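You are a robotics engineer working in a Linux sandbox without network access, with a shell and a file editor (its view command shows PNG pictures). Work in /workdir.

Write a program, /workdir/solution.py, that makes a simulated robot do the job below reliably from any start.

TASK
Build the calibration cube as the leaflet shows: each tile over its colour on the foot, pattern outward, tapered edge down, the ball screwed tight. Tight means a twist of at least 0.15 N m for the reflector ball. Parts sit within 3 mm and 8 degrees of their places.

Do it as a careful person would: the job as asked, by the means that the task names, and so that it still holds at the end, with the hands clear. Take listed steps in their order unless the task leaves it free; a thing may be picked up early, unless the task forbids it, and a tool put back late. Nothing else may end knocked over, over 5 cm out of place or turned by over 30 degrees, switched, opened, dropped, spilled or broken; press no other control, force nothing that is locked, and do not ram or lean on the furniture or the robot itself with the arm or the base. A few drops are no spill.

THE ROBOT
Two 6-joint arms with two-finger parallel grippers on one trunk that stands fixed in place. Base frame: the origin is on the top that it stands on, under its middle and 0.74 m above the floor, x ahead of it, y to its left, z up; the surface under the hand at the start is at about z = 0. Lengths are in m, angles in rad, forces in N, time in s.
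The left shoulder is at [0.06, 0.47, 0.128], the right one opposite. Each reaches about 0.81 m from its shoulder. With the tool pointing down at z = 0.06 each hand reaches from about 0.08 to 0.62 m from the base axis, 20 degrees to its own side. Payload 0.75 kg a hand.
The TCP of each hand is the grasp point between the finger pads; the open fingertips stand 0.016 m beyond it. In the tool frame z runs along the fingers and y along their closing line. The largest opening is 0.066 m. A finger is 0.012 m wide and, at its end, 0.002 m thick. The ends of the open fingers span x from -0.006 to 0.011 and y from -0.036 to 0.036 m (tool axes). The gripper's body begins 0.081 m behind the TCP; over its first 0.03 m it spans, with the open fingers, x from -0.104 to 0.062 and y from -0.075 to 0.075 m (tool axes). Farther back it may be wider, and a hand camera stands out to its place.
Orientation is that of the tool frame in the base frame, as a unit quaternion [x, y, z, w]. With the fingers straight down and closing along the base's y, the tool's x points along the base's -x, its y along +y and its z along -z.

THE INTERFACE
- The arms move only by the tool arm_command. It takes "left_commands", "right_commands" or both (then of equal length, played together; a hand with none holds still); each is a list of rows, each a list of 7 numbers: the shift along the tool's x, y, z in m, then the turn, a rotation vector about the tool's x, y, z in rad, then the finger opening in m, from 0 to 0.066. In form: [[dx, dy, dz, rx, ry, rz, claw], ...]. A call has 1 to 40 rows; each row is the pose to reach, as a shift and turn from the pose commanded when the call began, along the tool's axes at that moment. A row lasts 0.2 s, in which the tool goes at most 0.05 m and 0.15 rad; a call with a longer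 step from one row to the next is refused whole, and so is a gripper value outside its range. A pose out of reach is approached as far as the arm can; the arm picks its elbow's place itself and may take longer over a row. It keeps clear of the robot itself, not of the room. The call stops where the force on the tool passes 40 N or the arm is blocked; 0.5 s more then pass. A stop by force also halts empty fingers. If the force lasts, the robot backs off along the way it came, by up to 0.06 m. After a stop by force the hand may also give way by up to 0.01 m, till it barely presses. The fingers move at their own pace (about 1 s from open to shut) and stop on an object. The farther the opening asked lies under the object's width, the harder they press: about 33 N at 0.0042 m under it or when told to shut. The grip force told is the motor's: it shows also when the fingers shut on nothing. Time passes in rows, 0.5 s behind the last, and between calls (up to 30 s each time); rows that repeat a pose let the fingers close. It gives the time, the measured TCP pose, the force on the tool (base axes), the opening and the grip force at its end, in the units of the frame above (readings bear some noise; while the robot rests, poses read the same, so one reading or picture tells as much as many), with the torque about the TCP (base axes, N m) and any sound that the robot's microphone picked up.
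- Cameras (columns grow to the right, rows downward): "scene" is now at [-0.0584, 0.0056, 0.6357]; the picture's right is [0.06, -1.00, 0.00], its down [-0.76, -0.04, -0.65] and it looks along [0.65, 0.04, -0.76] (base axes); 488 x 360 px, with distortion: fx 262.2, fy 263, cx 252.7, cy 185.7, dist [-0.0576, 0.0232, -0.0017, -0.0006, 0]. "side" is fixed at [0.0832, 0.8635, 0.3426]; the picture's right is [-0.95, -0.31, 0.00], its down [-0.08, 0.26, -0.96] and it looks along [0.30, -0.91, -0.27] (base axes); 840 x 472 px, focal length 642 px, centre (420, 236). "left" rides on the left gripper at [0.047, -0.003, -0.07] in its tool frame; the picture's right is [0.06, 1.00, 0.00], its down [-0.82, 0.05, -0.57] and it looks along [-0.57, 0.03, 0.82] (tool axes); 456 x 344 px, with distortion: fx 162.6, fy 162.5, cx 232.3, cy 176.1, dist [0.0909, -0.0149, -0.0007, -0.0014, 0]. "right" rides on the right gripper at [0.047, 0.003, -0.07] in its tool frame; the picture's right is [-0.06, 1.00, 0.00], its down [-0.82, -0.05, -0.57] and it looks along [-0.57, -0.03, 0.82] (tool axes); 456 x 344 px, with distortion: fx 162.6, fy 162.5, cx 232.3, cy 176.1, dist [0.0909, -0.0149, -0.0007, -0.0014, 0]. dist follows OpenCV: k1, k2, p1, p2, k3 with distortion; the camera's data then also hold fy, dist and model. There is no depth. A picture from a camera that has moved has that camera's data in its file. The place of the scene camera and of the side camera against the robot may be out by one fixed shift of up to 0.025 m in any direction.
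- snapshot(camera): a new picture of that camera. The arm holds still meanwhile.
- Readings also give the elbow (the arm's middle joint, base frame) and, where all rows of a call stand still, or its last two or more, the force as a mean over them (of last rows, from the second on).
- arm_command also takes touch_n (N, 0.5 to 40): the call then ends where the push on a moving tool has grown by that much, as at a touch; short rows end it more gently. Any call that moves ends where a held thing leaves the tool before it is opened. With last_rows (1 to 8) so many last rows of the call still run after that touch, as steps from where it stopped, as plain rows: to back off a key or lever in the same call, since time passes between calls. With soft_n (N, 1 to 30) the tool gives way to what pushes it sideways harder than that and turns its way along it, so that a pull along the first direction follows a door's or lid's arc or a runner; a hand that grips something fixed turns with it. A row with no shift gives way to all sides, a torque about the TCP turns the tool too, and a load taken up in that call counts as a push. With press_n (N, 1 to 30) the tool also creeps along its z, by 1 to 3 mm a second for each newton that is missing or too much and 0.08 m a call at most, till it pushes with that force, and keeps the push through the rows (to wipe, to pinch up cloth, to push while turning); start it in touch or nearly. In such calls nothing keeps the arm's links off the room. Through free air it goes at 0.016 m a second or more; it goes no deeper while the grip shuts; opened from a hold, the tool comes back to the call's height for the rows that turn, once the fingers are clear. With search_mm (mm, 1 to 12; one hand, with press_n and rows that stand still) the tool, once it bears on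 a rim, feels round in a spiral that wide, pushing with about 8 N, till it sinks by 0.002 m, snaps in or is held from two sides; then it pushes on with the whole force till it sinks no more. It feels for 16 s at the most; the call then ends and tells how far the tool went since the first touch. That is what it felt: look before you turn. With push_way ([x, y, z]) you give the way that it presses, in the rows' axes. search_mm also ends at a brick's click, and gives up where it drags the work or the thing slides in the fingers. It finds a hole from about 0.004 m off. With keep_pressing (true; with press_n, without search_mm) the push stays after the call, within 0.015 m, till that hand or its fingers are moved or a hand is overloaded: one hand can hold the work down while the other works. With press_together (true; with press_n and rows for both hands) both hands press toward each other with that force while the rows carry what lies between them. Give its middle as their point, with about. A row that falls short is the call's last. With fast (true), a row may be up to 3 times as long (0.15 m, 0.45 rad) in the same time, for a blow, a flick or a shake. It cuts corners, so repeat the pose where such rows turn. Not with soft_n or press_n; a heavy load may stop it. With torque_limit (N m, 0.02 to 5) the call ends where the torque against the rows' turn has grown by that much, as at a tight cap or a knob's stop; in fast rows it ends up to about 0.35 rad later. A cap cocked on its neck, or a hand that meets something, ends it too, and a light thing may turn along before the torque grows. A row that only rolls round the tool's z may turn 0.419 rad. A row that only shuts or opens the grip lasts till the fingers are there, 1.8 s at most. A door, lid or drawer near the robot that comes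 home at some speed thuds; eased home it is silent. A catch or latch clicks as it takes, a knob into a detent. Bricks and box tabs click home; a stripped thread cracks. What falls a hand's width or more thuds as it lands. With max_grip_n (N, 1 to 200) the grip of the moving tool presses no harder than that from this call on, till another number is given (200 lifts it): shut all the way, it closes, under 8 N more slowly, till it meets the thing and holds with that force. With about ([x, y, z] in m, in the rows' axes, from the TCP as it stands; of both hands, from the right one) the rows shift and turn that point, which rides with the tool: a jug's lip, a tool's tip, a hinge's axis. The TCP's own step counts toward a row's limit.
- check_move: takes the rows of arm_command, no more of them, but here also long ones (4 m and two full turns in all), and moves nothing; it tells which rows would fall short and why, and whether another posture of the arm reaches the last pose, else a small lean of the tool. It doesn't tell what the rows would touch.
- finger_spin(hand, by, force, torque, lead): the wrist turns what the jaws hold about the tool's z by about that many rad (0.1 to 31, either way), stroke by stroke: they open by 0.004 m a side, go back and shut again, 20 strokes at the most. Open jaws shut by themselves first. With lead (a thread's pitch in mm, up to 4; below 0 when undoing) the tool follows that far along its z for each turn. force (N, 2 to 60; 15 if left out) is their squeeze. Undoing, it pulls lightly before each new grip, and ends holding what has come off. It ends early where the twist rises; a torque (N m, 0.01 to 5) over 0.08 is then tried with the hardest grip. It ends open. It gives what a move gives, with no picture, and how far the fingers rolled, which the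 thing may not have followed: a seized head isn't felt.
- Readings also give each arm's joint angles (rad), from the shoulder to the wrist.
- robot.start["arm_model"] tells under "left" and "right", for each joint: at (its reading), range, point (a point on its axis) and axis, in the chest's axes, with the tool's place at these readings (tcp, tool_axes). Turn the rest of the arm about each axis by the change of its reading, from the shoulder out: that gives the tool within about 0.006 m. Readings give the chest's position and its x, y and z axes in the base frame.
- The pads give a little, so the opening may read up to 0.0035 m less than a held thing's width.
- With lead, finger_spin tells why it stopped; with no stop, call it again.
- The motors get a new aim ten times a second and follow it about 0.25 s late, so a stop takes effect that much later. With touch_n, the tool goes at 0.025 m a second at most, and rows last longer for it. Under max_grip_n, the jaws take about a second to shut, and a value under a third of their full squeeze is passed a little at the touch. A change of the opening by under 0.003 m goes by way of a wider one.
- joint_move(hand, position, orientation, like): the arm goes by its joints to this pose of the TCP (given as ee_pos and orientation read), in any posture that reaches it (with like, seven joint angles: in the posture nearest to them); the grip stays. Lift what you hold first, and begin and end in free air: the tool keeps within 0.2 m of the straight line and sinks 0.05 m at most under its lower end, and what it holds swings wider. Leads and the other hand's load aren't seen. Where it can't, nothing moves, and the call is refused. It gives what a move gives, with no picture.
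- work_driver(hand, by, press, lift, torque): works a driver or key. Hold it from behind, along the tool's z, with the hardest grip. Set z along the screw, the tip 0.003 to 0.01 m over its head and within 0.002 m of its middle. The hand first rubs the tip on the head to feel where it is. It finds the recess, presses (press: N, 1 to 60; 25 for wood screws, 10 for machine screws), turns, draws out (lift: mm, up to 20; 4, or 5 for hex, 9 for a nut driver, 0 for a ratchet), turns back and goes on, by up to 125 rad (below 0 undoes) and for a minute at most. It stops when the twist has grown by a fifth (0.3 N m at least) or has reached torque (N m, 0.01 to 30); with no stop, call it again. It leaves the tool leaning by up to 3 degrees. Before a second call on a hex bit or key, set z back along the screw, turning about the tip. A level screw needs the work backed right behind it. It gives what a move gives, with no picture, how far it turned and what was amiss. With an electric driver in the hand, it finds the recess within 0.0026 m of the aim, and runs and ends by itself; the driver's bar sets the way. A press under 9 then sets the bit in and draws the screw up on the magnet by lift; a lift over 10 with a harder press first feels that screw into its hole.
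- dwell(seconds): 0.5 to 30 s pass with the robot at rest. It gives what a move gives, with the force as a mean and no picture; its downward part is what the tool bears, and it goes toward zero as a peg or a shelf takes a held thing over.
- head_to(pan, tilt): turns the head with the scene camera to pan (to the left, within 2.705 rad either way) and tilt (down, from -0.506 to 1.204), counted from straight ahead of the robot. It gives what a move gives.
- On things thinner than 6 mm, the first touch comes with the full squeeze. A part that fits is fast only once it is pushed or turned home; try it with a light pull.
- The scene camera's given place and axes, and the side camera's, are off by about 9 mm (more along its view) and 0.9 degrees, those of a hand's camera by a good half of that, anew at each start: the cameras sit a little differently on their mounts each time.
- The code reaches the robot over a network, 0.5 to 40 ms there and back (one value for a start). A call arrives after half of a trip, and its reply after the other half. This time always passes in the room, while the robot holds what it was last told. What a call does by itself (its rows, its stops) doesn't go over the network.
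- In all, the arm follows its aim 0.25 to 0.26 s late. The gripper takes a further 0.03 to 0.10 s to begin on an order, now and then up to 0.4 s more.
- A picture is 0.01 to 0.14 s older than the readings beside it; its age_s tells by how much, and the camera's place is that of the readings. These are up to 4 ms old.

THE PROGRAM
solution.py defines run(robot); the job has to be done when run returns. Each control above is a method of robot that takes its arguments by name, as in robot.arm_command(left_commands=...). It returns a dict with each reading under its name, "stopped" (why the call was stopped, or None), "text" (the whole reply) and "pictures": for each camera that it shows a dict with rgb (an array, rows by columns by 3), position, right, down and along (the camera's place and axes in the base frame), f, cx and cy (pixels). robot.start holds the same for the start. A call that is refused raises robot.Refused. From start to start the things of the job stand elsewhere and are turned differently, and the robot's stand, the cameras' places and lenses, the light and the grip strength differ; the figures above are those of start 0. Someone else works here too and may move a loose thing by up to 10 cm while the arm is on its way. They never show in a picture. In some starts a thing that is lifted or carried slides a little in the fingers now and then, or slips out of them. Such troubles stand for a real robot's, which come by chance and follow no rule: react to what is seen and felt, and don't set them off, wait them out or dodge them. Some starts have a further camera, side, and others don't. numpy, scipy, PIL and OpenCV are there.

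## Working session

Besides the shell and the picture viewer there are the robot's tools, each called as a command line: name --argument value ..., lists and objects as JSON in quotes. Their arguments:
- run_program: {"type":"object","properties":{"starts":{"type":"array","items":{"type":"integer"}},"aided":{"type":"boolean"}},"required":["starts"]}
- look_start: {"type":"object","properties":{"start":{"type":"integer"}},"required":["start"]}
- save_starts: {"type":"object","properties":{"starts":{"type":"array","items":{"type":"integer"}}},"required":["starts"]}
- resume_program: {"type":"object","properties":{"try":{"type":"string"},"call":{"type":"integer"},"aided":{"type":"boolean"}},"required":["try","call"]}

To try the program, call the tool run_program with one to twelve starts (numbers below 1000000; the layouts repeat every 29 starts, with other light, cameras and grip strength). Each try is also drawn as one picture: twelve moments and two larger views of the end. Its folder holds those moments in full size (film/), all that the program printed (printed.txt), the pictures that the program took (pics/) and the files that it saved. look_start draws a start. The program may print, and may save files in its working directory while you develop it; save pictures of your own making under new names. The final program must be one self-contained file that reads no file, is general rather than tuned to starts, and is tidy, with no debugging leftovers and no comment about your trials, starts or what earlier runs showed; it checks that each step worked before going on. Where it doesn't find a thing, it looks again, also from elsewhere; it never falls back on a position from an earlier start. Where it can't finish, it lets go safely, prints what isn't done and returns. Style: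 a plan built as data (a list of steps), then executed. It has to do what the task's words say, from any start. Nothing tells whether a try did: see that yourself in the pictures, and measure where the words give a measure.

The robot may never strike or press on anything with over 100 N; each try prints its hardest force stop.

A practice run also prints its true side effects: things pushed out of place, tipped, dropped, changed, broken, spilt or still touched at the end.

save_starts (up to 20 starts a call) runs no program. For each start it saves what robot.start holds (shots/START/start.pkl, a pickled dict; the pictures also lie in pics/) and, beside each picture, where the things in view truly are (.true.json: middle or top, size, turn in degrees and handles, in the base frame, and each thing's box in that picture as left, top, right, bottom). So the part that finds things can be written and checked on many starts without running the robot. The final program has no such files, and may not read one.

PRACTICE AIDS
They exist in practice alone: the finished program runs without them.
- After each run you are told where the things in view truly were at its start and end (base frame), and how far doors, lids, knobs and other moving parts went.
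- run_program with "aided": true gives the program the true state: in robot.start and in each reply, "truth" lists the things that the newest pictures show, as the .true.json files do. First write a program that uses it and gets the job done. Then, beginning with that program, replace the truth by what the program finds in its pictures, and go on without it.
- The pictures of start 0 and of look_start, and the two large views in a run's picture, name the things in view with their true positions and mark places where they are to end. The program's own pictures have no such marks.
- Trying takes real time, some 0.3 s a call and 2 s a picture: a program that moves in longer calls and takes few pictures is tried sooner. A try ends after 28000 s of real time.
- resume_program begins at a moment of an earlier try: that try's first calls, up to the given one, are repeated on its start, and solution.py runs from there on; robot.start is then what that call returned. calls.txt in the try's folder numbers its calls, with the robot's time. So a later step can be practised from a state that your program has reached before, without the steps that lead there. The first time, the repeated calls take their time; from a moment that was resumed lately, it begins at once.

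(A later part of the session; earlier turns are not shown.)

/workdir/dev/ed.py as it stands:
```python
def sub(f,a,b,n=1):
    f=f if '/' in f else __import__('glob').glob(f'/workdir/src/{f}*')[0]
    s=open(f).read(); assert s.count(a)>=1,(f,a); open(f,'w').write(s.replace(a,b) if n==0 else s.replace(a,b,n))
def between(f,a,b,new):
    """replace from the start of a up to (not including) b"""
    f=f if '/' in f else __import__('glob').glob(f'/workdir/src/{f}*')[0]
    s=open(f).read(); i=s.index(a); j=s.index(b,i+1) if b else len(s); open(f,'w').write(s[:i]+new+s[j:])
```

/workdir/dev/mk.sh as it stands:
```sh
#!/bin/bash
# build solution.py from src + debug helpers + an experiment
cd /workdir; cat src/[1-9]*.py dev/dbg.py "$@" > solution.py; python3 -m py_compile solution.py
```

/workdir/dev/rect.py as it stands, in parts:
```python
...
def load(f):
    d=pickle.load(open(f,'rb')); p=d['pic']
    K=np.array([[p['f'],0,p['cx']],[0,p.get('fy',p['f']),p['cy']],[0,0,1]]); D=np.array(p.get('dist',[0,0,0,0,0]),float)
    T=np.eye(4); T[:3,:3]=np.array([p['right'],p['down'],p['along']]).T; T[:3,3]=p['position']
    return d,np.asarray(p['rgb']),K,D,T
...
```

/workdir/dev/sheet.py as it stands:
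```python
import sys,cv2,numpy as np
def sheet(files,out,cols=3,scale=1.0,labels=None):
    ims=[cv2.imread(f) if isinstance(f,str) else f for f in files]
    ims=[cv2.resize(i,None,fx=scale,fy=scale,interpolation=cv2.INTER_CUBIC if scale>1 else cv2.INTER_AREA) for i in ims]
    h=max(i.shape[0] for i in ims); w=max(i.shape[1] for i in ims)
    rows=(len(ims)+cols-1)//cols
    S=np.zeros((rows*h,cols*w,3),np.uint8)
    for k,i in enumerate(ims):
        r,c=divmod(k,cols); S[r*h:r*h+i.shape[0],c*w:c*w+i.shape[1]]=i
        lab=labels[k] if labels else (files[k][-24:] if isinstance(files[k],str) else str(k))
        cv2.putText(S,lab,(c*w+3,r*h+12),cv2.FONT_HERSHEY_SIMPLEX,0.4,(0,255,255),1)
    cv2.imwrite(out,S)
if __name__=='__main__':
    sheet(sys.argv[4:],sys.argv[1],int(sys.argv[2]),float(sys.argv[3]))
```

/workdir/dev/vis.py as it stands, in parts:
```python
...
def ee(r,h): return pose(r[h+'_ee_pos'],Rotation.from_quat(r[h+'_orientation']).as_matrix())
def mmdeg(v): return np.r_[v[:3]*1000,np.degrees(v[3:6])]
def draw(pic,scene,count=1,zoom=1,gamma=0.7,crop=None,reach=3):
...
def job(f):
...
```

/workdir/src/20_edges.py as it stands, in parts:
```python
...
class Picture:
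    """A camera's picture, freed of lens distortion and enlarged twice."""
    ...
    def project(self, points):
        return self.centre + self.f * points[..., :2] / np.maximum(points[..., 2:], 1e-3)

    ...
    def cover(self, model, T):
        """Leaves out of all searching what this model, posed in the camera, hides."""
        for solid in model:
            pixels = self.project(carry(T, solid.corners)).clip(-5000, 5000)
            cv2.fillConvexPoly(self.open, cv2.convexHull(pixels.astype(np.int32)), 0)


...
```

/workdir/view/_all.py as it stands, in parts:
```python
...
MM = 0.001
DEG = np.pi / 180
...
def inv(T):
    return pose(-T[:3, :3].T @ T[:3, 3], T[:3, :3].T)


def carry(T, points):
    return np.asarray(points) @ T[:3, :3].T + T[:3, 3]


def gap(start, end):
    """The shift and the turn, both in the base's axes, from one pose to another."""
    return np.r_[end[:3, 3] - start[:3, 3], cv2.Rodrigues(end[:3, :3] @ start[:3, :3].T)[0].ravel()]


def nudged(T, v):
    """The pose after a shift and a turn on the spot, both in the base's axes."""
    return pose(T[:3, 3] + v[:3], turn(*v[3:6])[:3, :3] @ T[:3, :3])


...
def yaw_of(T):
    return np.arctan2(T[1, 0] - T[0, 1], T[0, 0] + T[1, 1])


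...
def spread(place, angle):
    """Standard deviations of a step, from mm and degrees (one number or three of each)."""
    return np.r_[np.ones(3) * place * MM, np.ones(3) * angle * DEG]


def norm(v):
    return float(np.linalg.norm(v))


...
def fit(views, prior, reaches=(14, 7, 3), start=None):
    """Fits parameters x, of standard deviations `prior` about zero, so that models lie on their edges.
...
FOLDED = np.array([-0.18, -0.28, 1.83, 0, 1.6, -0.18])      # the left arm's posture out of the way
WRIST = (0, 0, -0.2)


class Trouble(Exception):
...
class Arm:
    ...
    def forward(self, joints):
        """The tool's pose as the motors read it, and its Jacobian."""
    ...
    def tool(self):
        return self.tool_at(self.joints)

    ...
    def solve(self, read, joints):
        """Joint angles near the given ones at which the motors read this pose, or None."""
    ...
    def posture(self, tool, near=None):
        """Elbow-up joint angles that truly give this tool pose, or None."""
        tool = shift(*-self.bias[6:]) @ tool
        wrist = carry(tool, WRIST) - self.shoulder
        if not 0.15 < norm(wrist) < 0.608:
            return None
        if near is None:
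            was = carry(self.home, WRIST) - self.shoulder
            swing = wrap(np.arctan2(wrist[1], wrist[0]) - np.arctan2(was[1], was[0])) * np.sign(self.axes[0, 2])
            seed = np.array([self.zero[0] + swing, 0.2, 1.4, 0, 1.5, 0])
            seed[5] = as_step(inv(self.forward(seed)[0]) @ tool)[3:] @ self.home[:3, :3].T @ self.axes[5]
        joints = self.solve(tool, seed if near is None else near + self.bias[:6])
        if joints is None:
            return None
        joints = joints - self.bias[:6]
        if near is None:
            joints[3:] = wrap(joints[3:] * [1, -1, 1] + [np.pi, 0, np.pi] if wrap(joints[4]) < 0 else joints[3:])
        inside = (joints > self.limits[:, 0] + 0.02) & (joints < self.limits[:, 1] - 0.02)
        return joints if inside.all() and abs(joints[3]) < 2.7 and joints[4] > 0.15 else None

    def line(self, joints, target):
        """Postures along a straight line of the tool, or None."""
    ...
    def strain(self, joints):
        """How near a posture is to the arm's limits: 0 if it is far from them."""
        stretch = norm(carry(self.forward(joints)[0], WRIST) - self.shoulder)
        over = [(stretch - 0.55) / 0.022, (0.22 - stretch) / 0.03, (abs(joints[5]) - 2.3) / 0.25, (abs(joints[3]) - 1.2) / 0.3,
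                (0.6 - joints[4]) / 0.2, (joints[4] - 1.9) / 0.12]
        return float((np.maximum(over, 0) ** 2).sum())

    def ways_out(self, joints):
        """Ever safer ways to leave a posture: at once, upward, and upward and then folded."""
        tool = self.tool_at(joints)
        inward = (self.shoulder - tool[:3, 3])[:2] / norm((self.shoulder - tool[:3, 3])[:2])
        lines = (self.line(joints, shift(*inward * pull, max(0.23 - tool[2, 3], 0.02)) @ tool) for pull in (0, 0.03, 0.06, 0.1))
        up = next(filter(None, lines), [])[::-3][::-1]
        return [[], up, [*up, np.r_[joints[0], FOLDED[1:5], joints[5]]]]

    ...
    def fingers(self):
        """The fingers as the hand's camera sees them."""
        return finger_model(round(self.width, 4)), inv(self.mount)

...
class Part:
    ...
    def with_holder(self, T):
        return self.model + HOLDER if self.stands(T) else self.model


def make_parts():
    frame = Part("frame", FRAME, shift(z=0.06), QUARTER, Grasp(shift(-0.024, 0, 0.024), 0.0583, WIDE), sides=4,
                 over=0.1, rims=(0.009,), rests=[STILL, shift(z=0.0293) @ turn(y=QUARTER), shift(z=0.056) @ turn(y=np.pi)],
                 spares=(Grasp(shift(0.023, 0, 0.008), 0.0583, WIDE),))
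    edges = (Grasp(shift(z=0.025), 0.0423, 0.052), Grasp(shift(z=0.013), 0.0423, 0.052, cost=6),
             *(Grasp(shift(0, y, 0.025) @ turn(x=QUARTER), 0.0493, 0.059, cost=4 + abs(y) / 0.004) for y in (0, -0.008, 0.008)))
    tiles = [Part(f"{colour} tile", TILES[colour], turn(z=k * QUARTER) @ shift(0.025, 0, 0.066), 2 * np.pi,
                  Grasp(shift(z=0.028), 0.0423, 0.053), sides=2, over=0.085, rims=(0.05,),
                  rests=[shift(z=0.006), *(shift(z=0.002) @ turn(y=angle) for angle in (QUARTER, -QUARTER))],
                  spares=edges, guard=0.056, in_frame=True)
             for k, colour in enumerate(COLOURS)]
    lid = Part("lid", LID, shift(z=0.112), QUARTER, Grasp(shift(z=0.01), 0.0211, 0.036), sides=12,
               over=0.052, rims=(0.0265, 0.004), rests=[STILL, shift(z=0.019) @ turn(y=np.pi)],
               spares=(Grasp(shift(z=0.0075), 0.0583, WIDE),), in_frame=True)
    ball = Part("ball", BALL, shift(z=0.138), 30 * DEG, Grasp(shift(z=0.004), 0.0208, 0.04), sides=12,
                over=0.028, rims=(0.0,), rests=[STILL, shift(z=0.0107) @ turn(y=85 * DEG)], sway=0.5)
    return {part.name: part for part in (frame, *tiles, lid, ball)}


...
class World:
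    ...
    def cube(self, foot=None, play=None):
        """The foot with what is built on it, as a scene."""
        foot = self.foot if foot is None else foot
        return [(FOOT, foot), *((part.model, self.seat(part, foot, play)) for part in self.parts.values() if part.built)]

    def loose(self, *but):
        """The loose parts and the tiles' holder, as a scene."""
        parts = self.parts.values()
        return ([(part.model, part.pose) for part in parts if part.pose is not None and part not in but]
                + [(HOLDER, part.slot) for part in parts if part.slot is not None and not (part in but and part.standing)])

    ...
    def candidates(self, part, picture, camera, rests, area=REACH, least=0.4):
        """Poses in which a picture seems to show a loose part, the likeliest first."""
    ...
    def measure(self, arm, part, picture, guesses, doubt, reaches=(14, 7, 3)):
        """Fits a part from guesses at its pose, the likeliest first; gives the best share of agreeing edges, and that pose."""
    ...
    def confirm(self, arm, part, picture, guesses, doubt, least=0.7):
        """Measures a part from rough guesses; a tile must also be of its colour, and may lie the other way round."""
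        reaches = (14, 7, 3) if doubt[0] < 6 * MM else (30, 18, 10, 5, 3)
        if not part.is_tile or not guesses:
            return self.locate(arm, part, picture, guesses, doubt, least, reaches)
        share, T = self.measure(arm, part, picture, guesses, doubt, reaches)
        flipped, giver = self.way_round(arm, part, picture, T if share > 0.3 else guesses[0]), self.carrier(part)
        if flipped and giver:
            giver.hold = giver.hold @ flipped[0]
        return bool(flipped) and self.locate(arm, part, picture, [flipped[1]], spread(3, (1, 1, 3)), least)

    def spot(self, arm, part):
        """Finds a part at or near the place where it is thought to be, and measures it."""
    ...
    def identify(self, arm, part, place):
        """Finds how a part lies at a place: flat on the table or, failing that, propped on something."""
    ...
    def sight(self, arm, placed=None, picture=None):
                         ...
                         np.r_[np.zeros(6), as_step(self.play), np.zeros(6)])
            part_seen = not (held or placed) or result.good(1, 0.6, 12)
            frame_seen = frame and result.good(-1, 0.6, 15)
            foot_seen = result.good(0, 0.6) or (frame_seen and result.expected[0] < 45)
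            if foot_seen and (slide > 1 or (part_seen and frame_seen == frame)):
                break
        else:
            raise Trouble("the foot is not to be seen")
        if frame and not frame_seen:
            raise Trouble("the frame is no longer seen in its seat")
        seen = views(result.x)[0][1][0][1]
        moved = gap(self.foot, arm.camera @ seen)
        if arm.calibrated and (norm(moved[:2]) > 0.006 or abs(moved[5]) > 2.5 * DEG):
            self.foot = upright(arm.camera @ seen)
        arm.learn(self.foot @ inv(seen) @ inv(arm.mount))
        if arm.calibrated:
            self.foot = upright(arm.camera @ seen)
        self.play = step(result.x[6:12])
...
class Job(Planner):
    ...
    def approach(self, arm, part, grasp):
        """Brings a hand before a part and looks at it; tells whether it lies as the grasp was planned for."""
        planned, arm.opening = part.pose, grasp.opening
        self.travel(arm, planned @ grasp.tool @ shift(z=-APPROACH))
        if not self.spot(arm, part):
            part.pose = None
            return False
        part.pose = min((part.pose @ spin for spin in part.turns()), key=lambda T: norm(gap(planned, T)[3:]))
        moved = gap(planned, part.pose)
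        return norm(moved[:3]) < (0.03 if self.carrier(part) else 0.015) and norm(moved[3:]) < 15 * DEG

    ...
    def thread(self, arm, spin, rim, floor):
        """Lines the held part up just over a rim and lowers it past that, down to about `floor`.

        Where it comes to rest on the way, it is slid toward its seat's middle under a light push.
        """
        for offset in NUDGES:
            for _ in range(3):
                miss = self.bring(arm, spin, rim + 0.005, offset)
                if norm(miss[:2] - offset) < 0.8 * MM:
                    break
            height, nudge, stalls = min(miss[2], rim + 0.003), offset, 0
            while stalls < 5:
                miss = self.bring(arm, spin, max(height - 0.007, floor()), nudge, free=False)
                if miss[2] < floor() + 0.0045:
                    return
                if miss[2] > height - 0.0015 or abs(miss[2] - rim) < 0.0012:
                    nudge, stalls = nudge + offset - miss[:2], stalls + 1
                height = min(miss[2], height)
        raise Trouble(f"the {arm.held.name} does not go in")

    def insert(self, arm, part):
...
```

View /workdir/view/a.png

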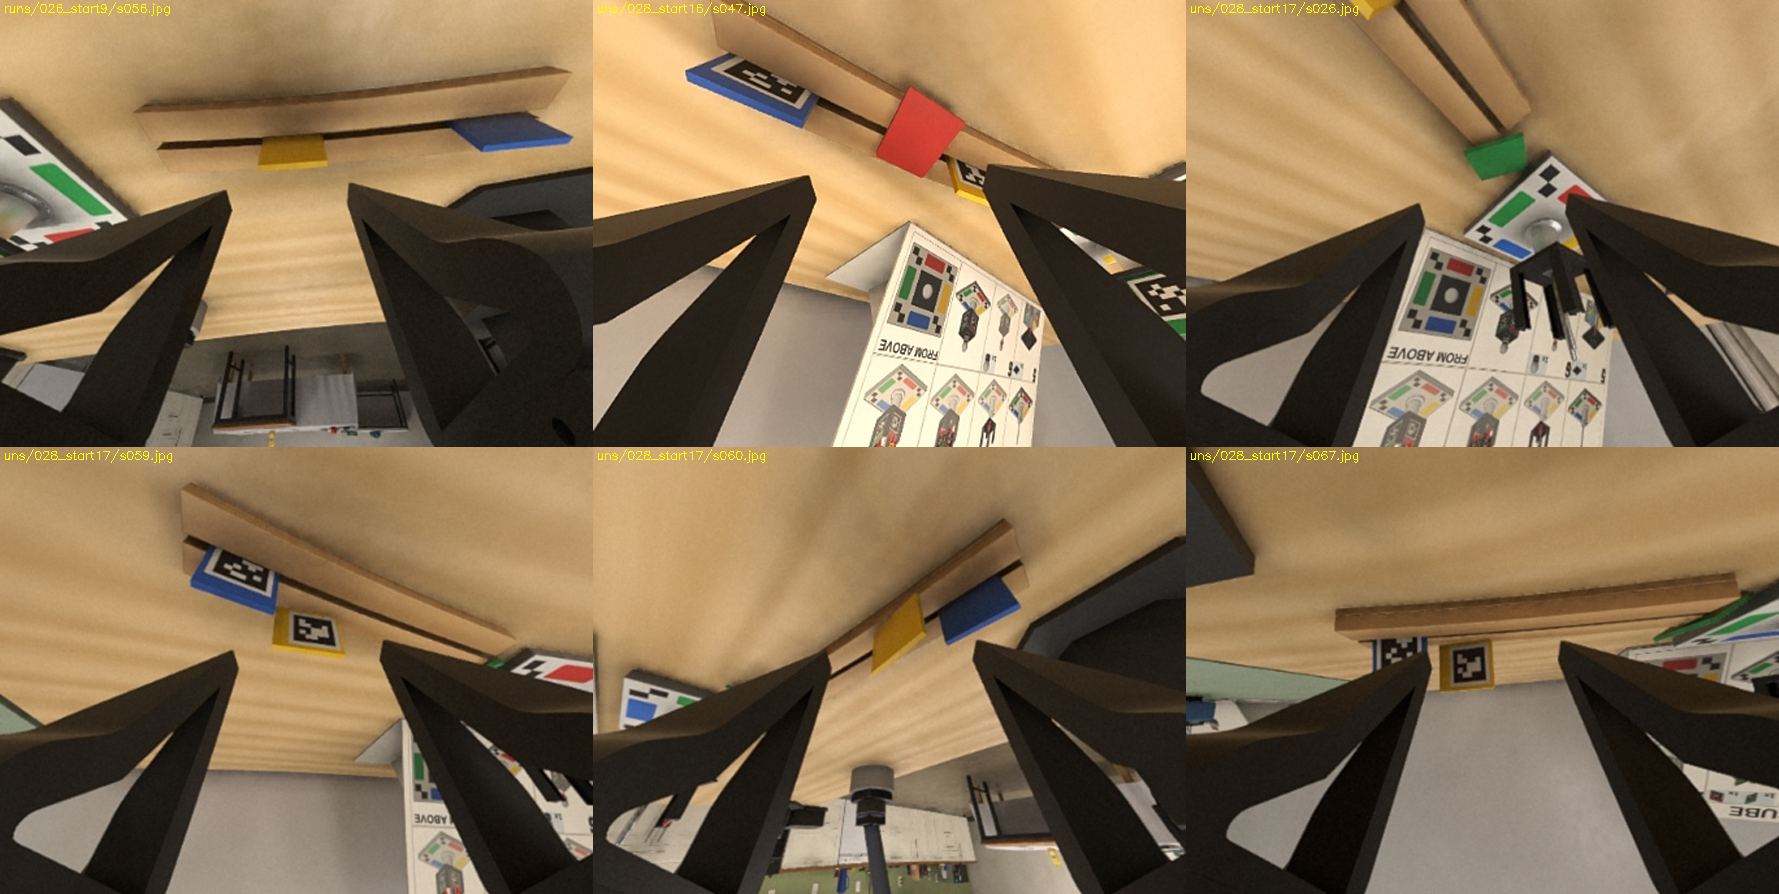

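```bash
cd /workdir && cat > view/t.py <<'E'
exec(open('/workdir/dev/vis.py').read())
J=job('runs/026_start9/s056.pkl'); part=J.parts['yellow tile']; a=J.arm; T0=part.pose; ims=[]
print(T0[:3,3],yaw_of(T0)/DEG,[t for t in J.truth if 'yellow' in t['name']][0]['yaw'],[t for t in J.truth if 'yellow' in t['name']][0]['centre'])
def show(T): ims.append(draw(J.pic,[(part.with_holder(T),inv(a.camera)@T),a.fingers()],1,zoom=4,crop=(340,170,560,300)))
show(T0)
sh,T=J.measure(a,part,J.pic,[T0],spread((5,5,4),(1,1,6))); print(sh,mmdeg(gap(T0,T))); show(T)
C=J.candidates(part,J.pic,a.camera,part.rests[:1],(carry(T0,part.middle)[:2],0.03)); print(len(C))
sh,T=J.measure(a,part,J.pic,C[:1],spread((5,5,4),(1,1,6))); print(sh,mmdeg(gap(T0,T))); show(T)
sh,T=J.measure(a,part,J.pic,[T],spread(3,(1,1,3))); print(sh,mmdeg(gap(T0,T))); show(T)
cv2.imwrite('view/a.png',np.vstack([np.hstack(ims[:2]),np.hstack(ims[2:])]))
E
python3 view/t.py
```

```text
[ 0.254 -0.266  0.006] 172.30555616869015 -97.0 [0.252, -0.264, 0.031]
1.0 [1.723 0.838 0.841 0.685 0.058 0.953]
2
1.0 [1.675 0.857 0.818 0.715 0.096 0.892]
0.6511627906976745 [2.75  1.215 0.407 0.959 0.119 6.276]
```

View /workdir/view/a.png

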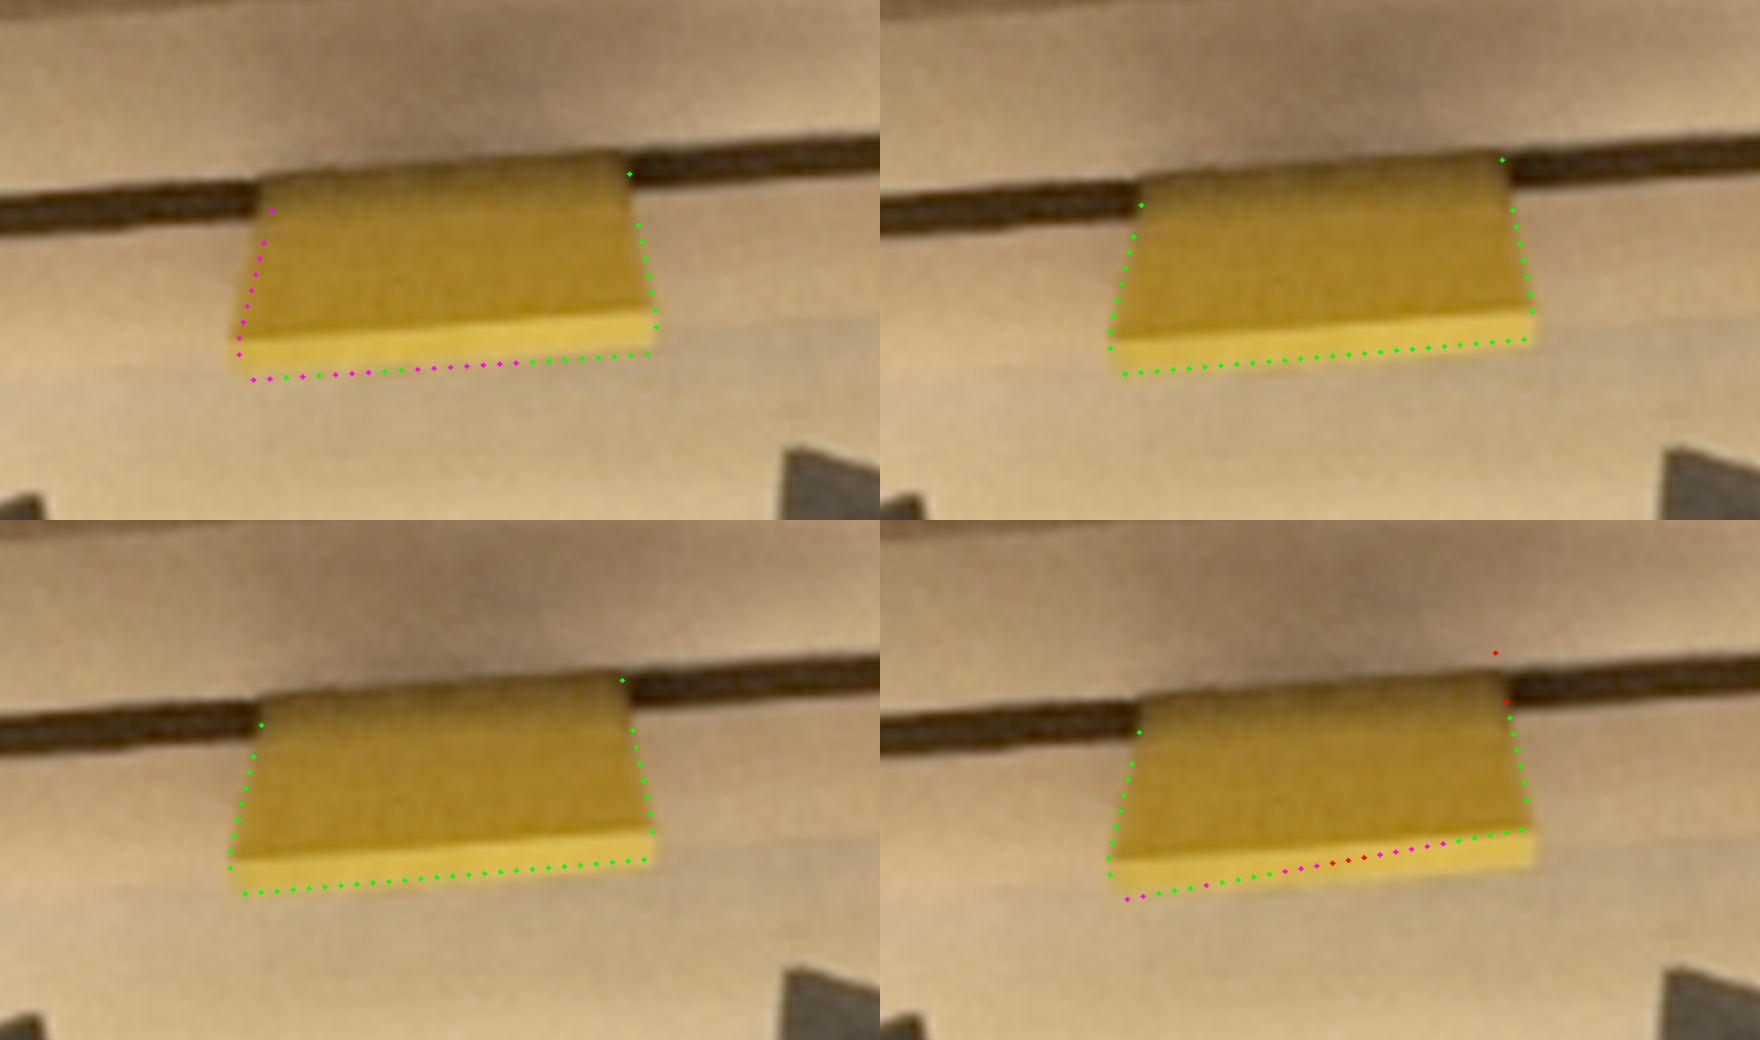

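```bash
cd /workdir && python3 - <<'E'
import sys; sys.path.insert(0,'dev')
from ed import *
sub('60','[flipped[1]], spread(3, (1, 1, 3)), least)','[flipped[1]], spread(3, (1, 1, 3)), least, (5, 3))')
# frame check
sub('60','''        if frame and not frame_seen:
''','''        if frame and result.agreeing[-1] < 0.35 * result.expected[-1] - 3:
''')
# reach
sub('40','if not 0.15 < norm(wrist) < 0.608:','if not 0.15 < norm(wrist) < FULL_STRETCH - 0.003:')
sub('40','''WRIST = (0, 0, -0.2)
''','''WRIST = (0, 0, -0.2)
FULL_STRETCH = 0.606                    # from shoulder to wrist; there the elbow locks straight
''')
sub('40','''        """How near a posture is to the arm's limits: 0 if it is far from them."""
        stretch = norm(carry(self.forward(joints)[0], WRIST) - self.shoulder)
''','''        """How near a posture is to the arm's limits: 0 if it is far from them, infinite if it leaves no room to move."""
        stretch = norm(carry(self.forward(joints)[0], WRIST) - self.shoulder)
        if stretch > FULL_STRETCH - 0.012:
            return np.inf
''')
sub('40','''        up = next(filter(None, lines), [])[::-3][::-1]
''','''        up = next((line for line in lines if line and self.strain(line[-1]) < np.inf), [])[::-3][::-1]
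''')
# ball
sub('50','over=0.028, rims=(0.0,)','over=0.028, rims=(0.002,)')
sub('70','''                if miss[2] < floor() + 0.0045:
''','''                if miss[2] < floor() + 0.0045 and (miss[2] < rim - 0.002 or norm(miss[:2]) < 1.3 * MM):
''')
# failed approach
sub('70','''        if not self.spot(arm, part):
            part.pose = None
''','''        if not self.spot(arm, part):
            self.tried.append(planned @ grasp.tool)
            part.pose = None
''')
sub('50','sides=2, over=0.085','sides=2, over=0.078')
E
cat dev/t_plan.py; OMP_NUM_THREADS=1 OPENBLAS_NUM_THREADS=1 python3 dev/t_tiles.py view/r1.pkl
```

```text
from vis import *
class R: pass
def world(s):
    r=R(); r.start=pickle.load(open(f'shots/{s}/start.pkl','rb')); J=Job(r); TR=truth(s)
    J.foot=true_pose(TR['target foot'])@turn(z=np.pi/2)
    J.fixtures.append((LEAFLET,true_pose(TR['calibration cube leaflet'])@turn(z=np.pi/2)@shift(-.0965)))
    for n,t in [('frame','cube frame'),('lid','cube lid'),('ball','reflector ball')]: J.parts[n].pose=true_pose(TR[t])
    for c in COLOURS: J.parts[c+' tile'].pose=J.parts[c+' tile'].slot=true_pose(TR[c+' marker tile'])@turn(z=-np.pi/2)
    for a in J.arms:
        a.aim=a.joints=a.parked; a.calibrated=True
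        def follow(way,a=a,**k): a.aim=a.joints=way[-1]; a.n=len(way)
        a.follow=follow
    return J
ORDER=['frame','green tile','red tile','yellow tile','blue tile','lid','ball']
def mount(J,p):
    o=''
    try:
        arm,g=J.choose(p)
        o+=f"{p.name[:3]} {arm.side[0]}{'P'*g.passing} {tilt_of(g.tool@inv(DOWN))/DEG*np.sign(-(g.tool[2,0]) or 1):3.0f}"
        arm.opening=g.opening; J.travel(arm,p.pose@g.tool@shift(z=-APPROACH)); o+=f' {arm.n}'
        arm.go(p.pose@g.tool); arm.go(shift(z=.06)@p.pose@g.tool)
        p.pose=None; arm.grasp=g; arm.held=p
        if g.passing:
            t=J.other(arm); c,g=J.best_taking(arm,p,arm.grasp); M=J.best_meeting(arm,p,g)
            if M is None: raise Trouble('no meeting')
            J.travel(arm,M@arm.grasp.tool); p.pose=M; t.opening=g.opening; J.travel(t,M@g.tool@shift(z=-APPROACH)); t.go(M@g.tool)
            o+=f' meet {M[:3,3].round(2)} {(arm.aim[3:]/DEG).round()} {(t.aim[3:]/DEG).round()} lean {tilt_of(g.tool@inv(DOWN))/DEG*np.sign(-(g.tool[2,0]) or 1):.0f} z{carry(g.tool@PAD,(0,0,0))[2]*1000:.0f} '
            p.pose=None; arm.held=None; t.held=p; t.grasp=g; arm.go(arm.tool@shift(z=-.03)); arm.follow(arm.ways_out(arm.aim)[1]); arm=t
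        sp=J.best_seat(arm,p,g)[1]
        J.travel(arm,shift(z=p.over)@J.seat(p)@sp@g.tool); o+=f'{arm.n}'
        arm.go(shift(z=max(0,J.lowest(p,g)))@J.seat(p)@sp@g.tool); arm.go(arm.tool@shift(z=-.03))
        arm.held=None; arm.follow(arm.ways_out(arm.aim)[1]); u=[]; a=J.view_foot(J.seat(p),range(-60,61,30) if p.is_tile else range(0,360,30),30,u); o+=f' v{a.side[0]}{tilt_of(u[0]@DOWN)/DEG:.0f}'
    except Trouble as e:
        o+=' FAIL '+str(e)
        for a in J.arms: a.held=None; a.aim=a.joints=a.parked
    p.pose=None; p.built=True
    return o
if __name__=='__main__':
  for s in map(int,sys.argv[1:]) if sys.argv[1:] else range(29):
    J=world(s); t=time.time()
    print(f'{s:2d}',' | '.join(mount(J,J.parts[n]) for n in ORDER),f'{time.time()-t:.0f}s',flush=True)
Counter({('stand', 'spot', 'ok'): 72, ('stand', 'ident', 'ok'): 19, ('fallen', 'ident', 'WRONG'): 7, ('fallen', 'ident', 'miss'): 5, ('fallen', 'spot', 'ok'): 2, ('held', 'spot', 'ok'): 2, ('fallen', 'ident', 'ok'): 1, ('fallen', 'spot', 'miss'): 1})
```

```bash
cd /workdir && export OMP_NUM_THREADS=1 OPENBLAS_NUM_THREADS=1; (python3 dev/t_plan.py $(seq 0 14) > view/p1.txt &  python3 dev/t_plan.py $(seq 15 28) > view/p2.txt; wait); cat view/p1.txt view/p2.txt | sed 's/ v[lr][0-9]*//g' | cut -c1-230
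cat > view/t.py <<'E'
exec(open('/workdir/dev/vis.py').read())
f=sorted(glob.glob('runs/032_start41/step4_*.pkl'))[0]
for n in sorted(glob.glob('runs/031_start41/pics/*_right.json')):
    k=int(os.path.basename(n)[:3])
    if not 100<k<150: continue
    J=job(f); a=J.arms[1]; d=json.load(open(n)); pic=Picture(dict(d,rgb=cv2.imread(n[:-4]+'png')[...,::-1]))
    st=pickle.load(open('shots/12/start.pkl','rb')); m=inv(ee(st,'right'))@Picture(st['pictures']['right']).stated
    read=pic.stated@inv(m); j=a.posture(read)
    if j is None: continue
    a.joints=a.solve(read,j); a.width=.066; pic.cover(*a.fingers()); a.look=lambda:pic
    p=J.parts['yellow tile']; T0=p.pose; place=carry(T0,p.middle)
    if norm(a.tool[:2,3]-place[:2])>.15: continue
    ok=J.spot(a,p); r1=ok and mmdeg(gap(T0,p.pose)).round(); p.pose=None
    ok=J.identify(a,p,place); print(k,r1,ok and mmdeg(gap(T0,p.pose)).round())
E
python3 view/t.py
```

```text
 0 fra l   0 14 | gre r  20 13 | red r  40 13 | yel r  30 14 | blu r  50 14 | lid l   0 14 | bal l   0 14 5s
 1 fra l  20 14 | gre r   0 14 | red r   0 15 | yel r   0 15 | blu r   0 14 | lid l  20 14 | bal r  20 44 6s
 2 fra l  10 14 | gre r   0 14 | red r   0 14 | yel r   0 15 | blu r   0 14 | lid l  10 14 | bal l  10 14 8s
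 3 fra l  20 14 | gre r   0 14 | red r -10 15 | yel r   0 15 | blu r -20 14 | lid l  30 14 | bal l  30 14 7s
 4 fra r  20 44 | gre r   0 24 | red r   0 15 | yel r  10 14 | blu r   0 14 | lid l  30 14 | bal l  30 14 6s
 5 fra l  30 15 | gre r   0 14 | red r   0 14 | yel r  10 14 | blu r -20 14 | lid r   0 44 | bal r  10 44 6s
 6 fra l   0 14 | gre r  20 13 | red r  40 13 | yel r  30 14 | blu r -50 12 | lid r  30 15 | bal l   0 14 6s
 7 fra l  10 14 | gre r   0 14 | red r   0 15 | yel r  10 14 | blu r   0 14 | lid r   0 14 | bal l  20 14 6s
 8 fra r  10 14 | gre r  10 13 | red r  10 14 | yel r -10 15 | blu r -10 14 | lid l  20 14 | bal l  20 14 6s
 9 fra l  10 14 | gre r   0 14 | red r   0 15 | yel r  10 14 | blu r   0 14 | lid l  10 14 | bal l  30 14 8s
10 fra r  20 24 | gre r   0 14 | red r   0 15 | yel r   0 15 | blu r   0 14 | lid l  30 14 | bal l  30 14 6s
11 fra l   0 14 | gre r  10 13 | red r  20 13 | yel r  20 14 | blu r  20 13 | lid l   0 14 | bal l   0 24 6s
12 fra l  10 14 | gre r  20 13 | red r  30 13 | yel r  30 14 | blu r  30 13 | lid r  20 14 | bal l  10 14 6s
13 fra l  10 14 | gre r   0 14 | red r   0 15 | yel r  10 14 | blu r   0 14 | lid r   0 44 | bal l  20 14 7s
14 fra l   0 14 | gre r   0 14 | red r  10 13 | yel r  10 14 | blu r -40 14 | lid l   0 46 | bal l   0 14 7s
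15 fra l  10 14 | gre r  10 13 | red r   0 15 | yel r  10 14 | blu r -10 14 | lid l  10 14 | bal l  40 14 6s
16 fra l   0 14 | gre r  20 13 | red r  40 14 | yel r  30 14 | blu r  40 15 | lid l   0 14 | bal l   0 14 4s
17 fra r  10 34 | gre r   0 14 | red r   0 15 | yel r  10 14 | blu r   0 14 | lid l  30 14 | bal l  30 14 6s
18 fra r  20 44 | gre r   0 14 | red r   0 15 | yel r   0 15 | blu r   0 14 | lid r   0 14 | bal l  30 14 6s
19 fra l   0 14 | gre r  10 13 | red r  20 13 | yel r  20 14 | blu r  20 13 | lid l   0 14 | bal l   0 14 6s
20 fra l  10 14 | gre r  20 13 | red r  30 14 | yel r  20 14 | blu r  30 14 | lid l  10 14 | bal l  10 14 8s
21 fra l  10 14 | gre r  10 13 | red r   0 15 | yel r   0 15 | blu r   0 14 | lid l  10 14 | bal l -10 14 7s
22 fra l   0 14 | gre r  10 13 | red r  20 13 | yel r  20 14 | blu r  30 13 | lid l   0 14 | bal l  10 44 6s
23 fra l  30 14 | gre r   0 14 | red r   0 15 | yel r   0 15 | blu r   0 14 | lid r   0 14 | bal r   0 44 5s
24 fra r  20 45 | gre r  10 33 | red r   0 15 | yel r  10 14 | blu r  10 13 | lid l  20 14 | bal l  20 14 7s
25 fra l   0 14 | gre r  10 13 | red r  20 14 | yel r  20 14 | blu r -10 14 | lid l   0 14 | bal l -10 44 6s
26 fra l  10 14 | gre r  20 13 | red r  20 14 | yel r  30 14 | blu r -30 14 | lid l  10 14 | bal r  20 14 6s
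27 fra l  10 14 | gre r  20 13 | red r  30 14 | yel r  30 14 | blu r  30 13 | lid l  10 14 | bal l  10 14 8s
28 fra l   0 14 | gre r  20 13 | red r  40 13 | yel r  30 14 | blu r -50 15 | lid l   0 14 | bal l  20 44 6s
103 False False
106 [-0. -1.  1.  0.  1.  0.] [-0. -1.  1.  0.  0.  0.]
108 [-3. -2.  2. -0.  1. -2.] [-3. -2.  2. -1.  1. -2.]
110 [-3. -3.  2. -0. -0. -2.] [-3. -3.  2. -0. -0. -2.]
116 [-1. -2.  1. -0.  1. -1.] [-1. -2.  1. -0.  1. -1.]
```

```bash
cd /workdir && sed -i 's/if not 100<k<150: continue/if not 116<k<390: continue/' view/t.py && OMP_NUM_THREADS=1 python3 view/t.py | head -20; dev/mk.sh
```

```text
159 [-3. -6. -7. -0.  0. -0.] [-3. -6. -6. -0.  0. -0.]
165 [-0. -1. -1.  1.  1.  0.] [ -22.   13.    3. -126.   14. -127.]
167 False [  -0.   -4.   10.    3.   -0. -180.]
173 [ 1. -1. -1.  1.  0. -0.] [-0. -2.  0.  1.  1.  0.]
175 False [-3. -3. 15. 23. -0. -0.]
180 [ 0. -2. -1. -0.  0.  0.] [ 0. -2. -1. -0.  0.  0.]
183 [ 0. -2. -1. -0. -1.  1.] [  -0.   -2.   -1.    0.    0. -179.]
188 [ 2.  0. -4.  1. -0.  1.] [ -21.   16.   -3. -126.   14. -127.]
191 [ 0. -3.  4. -1. -0.  0.] [  -3.    1.   10.   -5.   11. -179.]
196 [-1. -3.  2.  0.  1. -1.] [-1. -2.  1.  0.  1. -1.]
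198 [-2. -3.  3.  0. -0. -0.] [  -3.  -21.   24.   -4.  -38. -175.]
206 [ 0. -1. -1.  1.  1.  0.] [ 0. -1. -1.  1.  1. -0.]
208 [-0. -2. -1.  0. -0.  0.] [   1.   -4.   10.    4.   -4. -180.]
214 [-0. -2. -0.  0.  0.  0.] [-0. -2. -0.  0.  0.  0.]
216 [-2. -2.  1.  0.  0. -0.] [   0.   -3.   12.    4.    1. -180.]
222 [ 3.  1. -5.  1. -1.  2.] [ -21.   16.   -3. -126.   15. -127.]
224 [-0. -1. -1. -1. -0.  1.] [ 2.  1.  2.  5. -5. -0.]
230 [ 1. -1. -1.  1. -1.  0.] [-21.  15.  -4. 126. -15. 127.]
232 [-0. -2.  0.  0. -0.  0.] [  -0.   -2.    0.    1.    1. -180.]
237 [ 2.  0. -4.  1.  0.  1.] [ 29.   7.  -3. -10. -89.   0.]
```

```bash
cd /workdir && cat > view/t.py <<'E'
exec(open('/workdir/dev/vis.py').read())
f=sorted(glob.glob('runs/032_start41/step4_*.pkl'))[0]
ims=[]
def load(k):
    n=f'runs/031_start41/pics/{k}_right.json'
    J=job(f); a=J.arms[1]; d=json.load(open(n)); pic=Picture(dict(d,rgb=cv2.imread(n[:-4]+'png')[...,::-1]))
    st=pickle.load(open('shots/12/start.pkl','rb')); m=inv(ee(st,'right'))@Picture(st['pictures']['right']).stated
    read=pic.stated@inv(m); j=a.posture(read)
    a.joints=a.solve(read,j); a.width=.066; pic.cover(*a.fingers()); a.look=lambda:pic
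    return J,a,pic
if __name__=='__main__':
  for k in (165,188,237,198):
    J,a,pic=load(k)
    p=J.parts['yellow tile']; T0=p.pose; place=carry(T0,p.middle); p.pose=None
    flat=J.candidates(p,pic,a.camera,p.rests,(place[:2],0.04),least=0.25)
    c=pic.project(carry(inv(a.camera),place)); print(k)
    for T in [T0]+flat[:4]:
        view=inv(a.camera); others=[a.fingers(),*((m,view@q) for m,q in J.cube()+J.loose(p))]
        r=fit(lambda x:[(pic,[(p.with_holder(T),view@nudged(T,x)),*others],1)],spread((4,4,2),(.7,.7,6)))
        print('   ',mmdeg(gap(T0,T)).round(),r.agreeing,r.expected)
        ims.append(draw(pic,[(p.with_holder(T),view@nudged(T,r.x)),*others],1,zoom=2,crop=(c[0]-90,c[1]-80,c[0]+90,c[1]+80))[:318,:358])
    while len(ims)%5: ims.append(ims[-1]*0)
  cv2.imwrite('view/a.png',np.vstack([np.hstack(ims[i:i+5]) for i in range(0,len(ims),5)]))
E
OMP_NUM_THREADS=1 python3 view/t.py
```

```text
165
    [0. 0. 0. 0. 0. 0.] [46] [54]
    [-1. -2.  0.  0.  0.  3.] [45] [54]
    [-22.  14.  -4.   8.  90.   2.] [4] [5]
    [ 40.  54.  -4.  66. -74.  74.] [5] [33]
    [ 40.   4.  -4. -72. -64. -64.] [7] [32]
188
    [0. 0. 0. 0. 0. 0.] [66] [77]
    [ 0. -1.  0.  0.  0.  7.] [65] [76]
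    [-22.  14.  -4.   8.  90.   2.] [10] [10]
    [ 41.  56.  -4.  66. -74.  74.] [5] [30]
    [ 41.   6.  -4. -72. -64. -64.] [0] [33]
237
    [0. 0. 0. 0. 0. 0.] [67] [76]
    [ 0. -1.  0.  0.  0.  3.] [67] [76]
    [-22.  14.  -4.   8.  90.   2.] [5] [10]
    [ 41.  56.  -4.  66. -74.  74.] [8] [30]
    [ 41.   6.  -4. -72. -64. -64.] [8] [29]
198
    [0. 0. 0. 0. 0. 0.] [59] [84]
    [ -1.  -2.   0.   0.   0. 179.] [59] [85]
    [ 1. -1.  0.  0.  0.  1.] [51] [83]
    [-44.  12.  -4.  11.  89.  -1.] [2] [134]
    [  46.    6.   -4. -126.   16.  127.] [2] [121]
```

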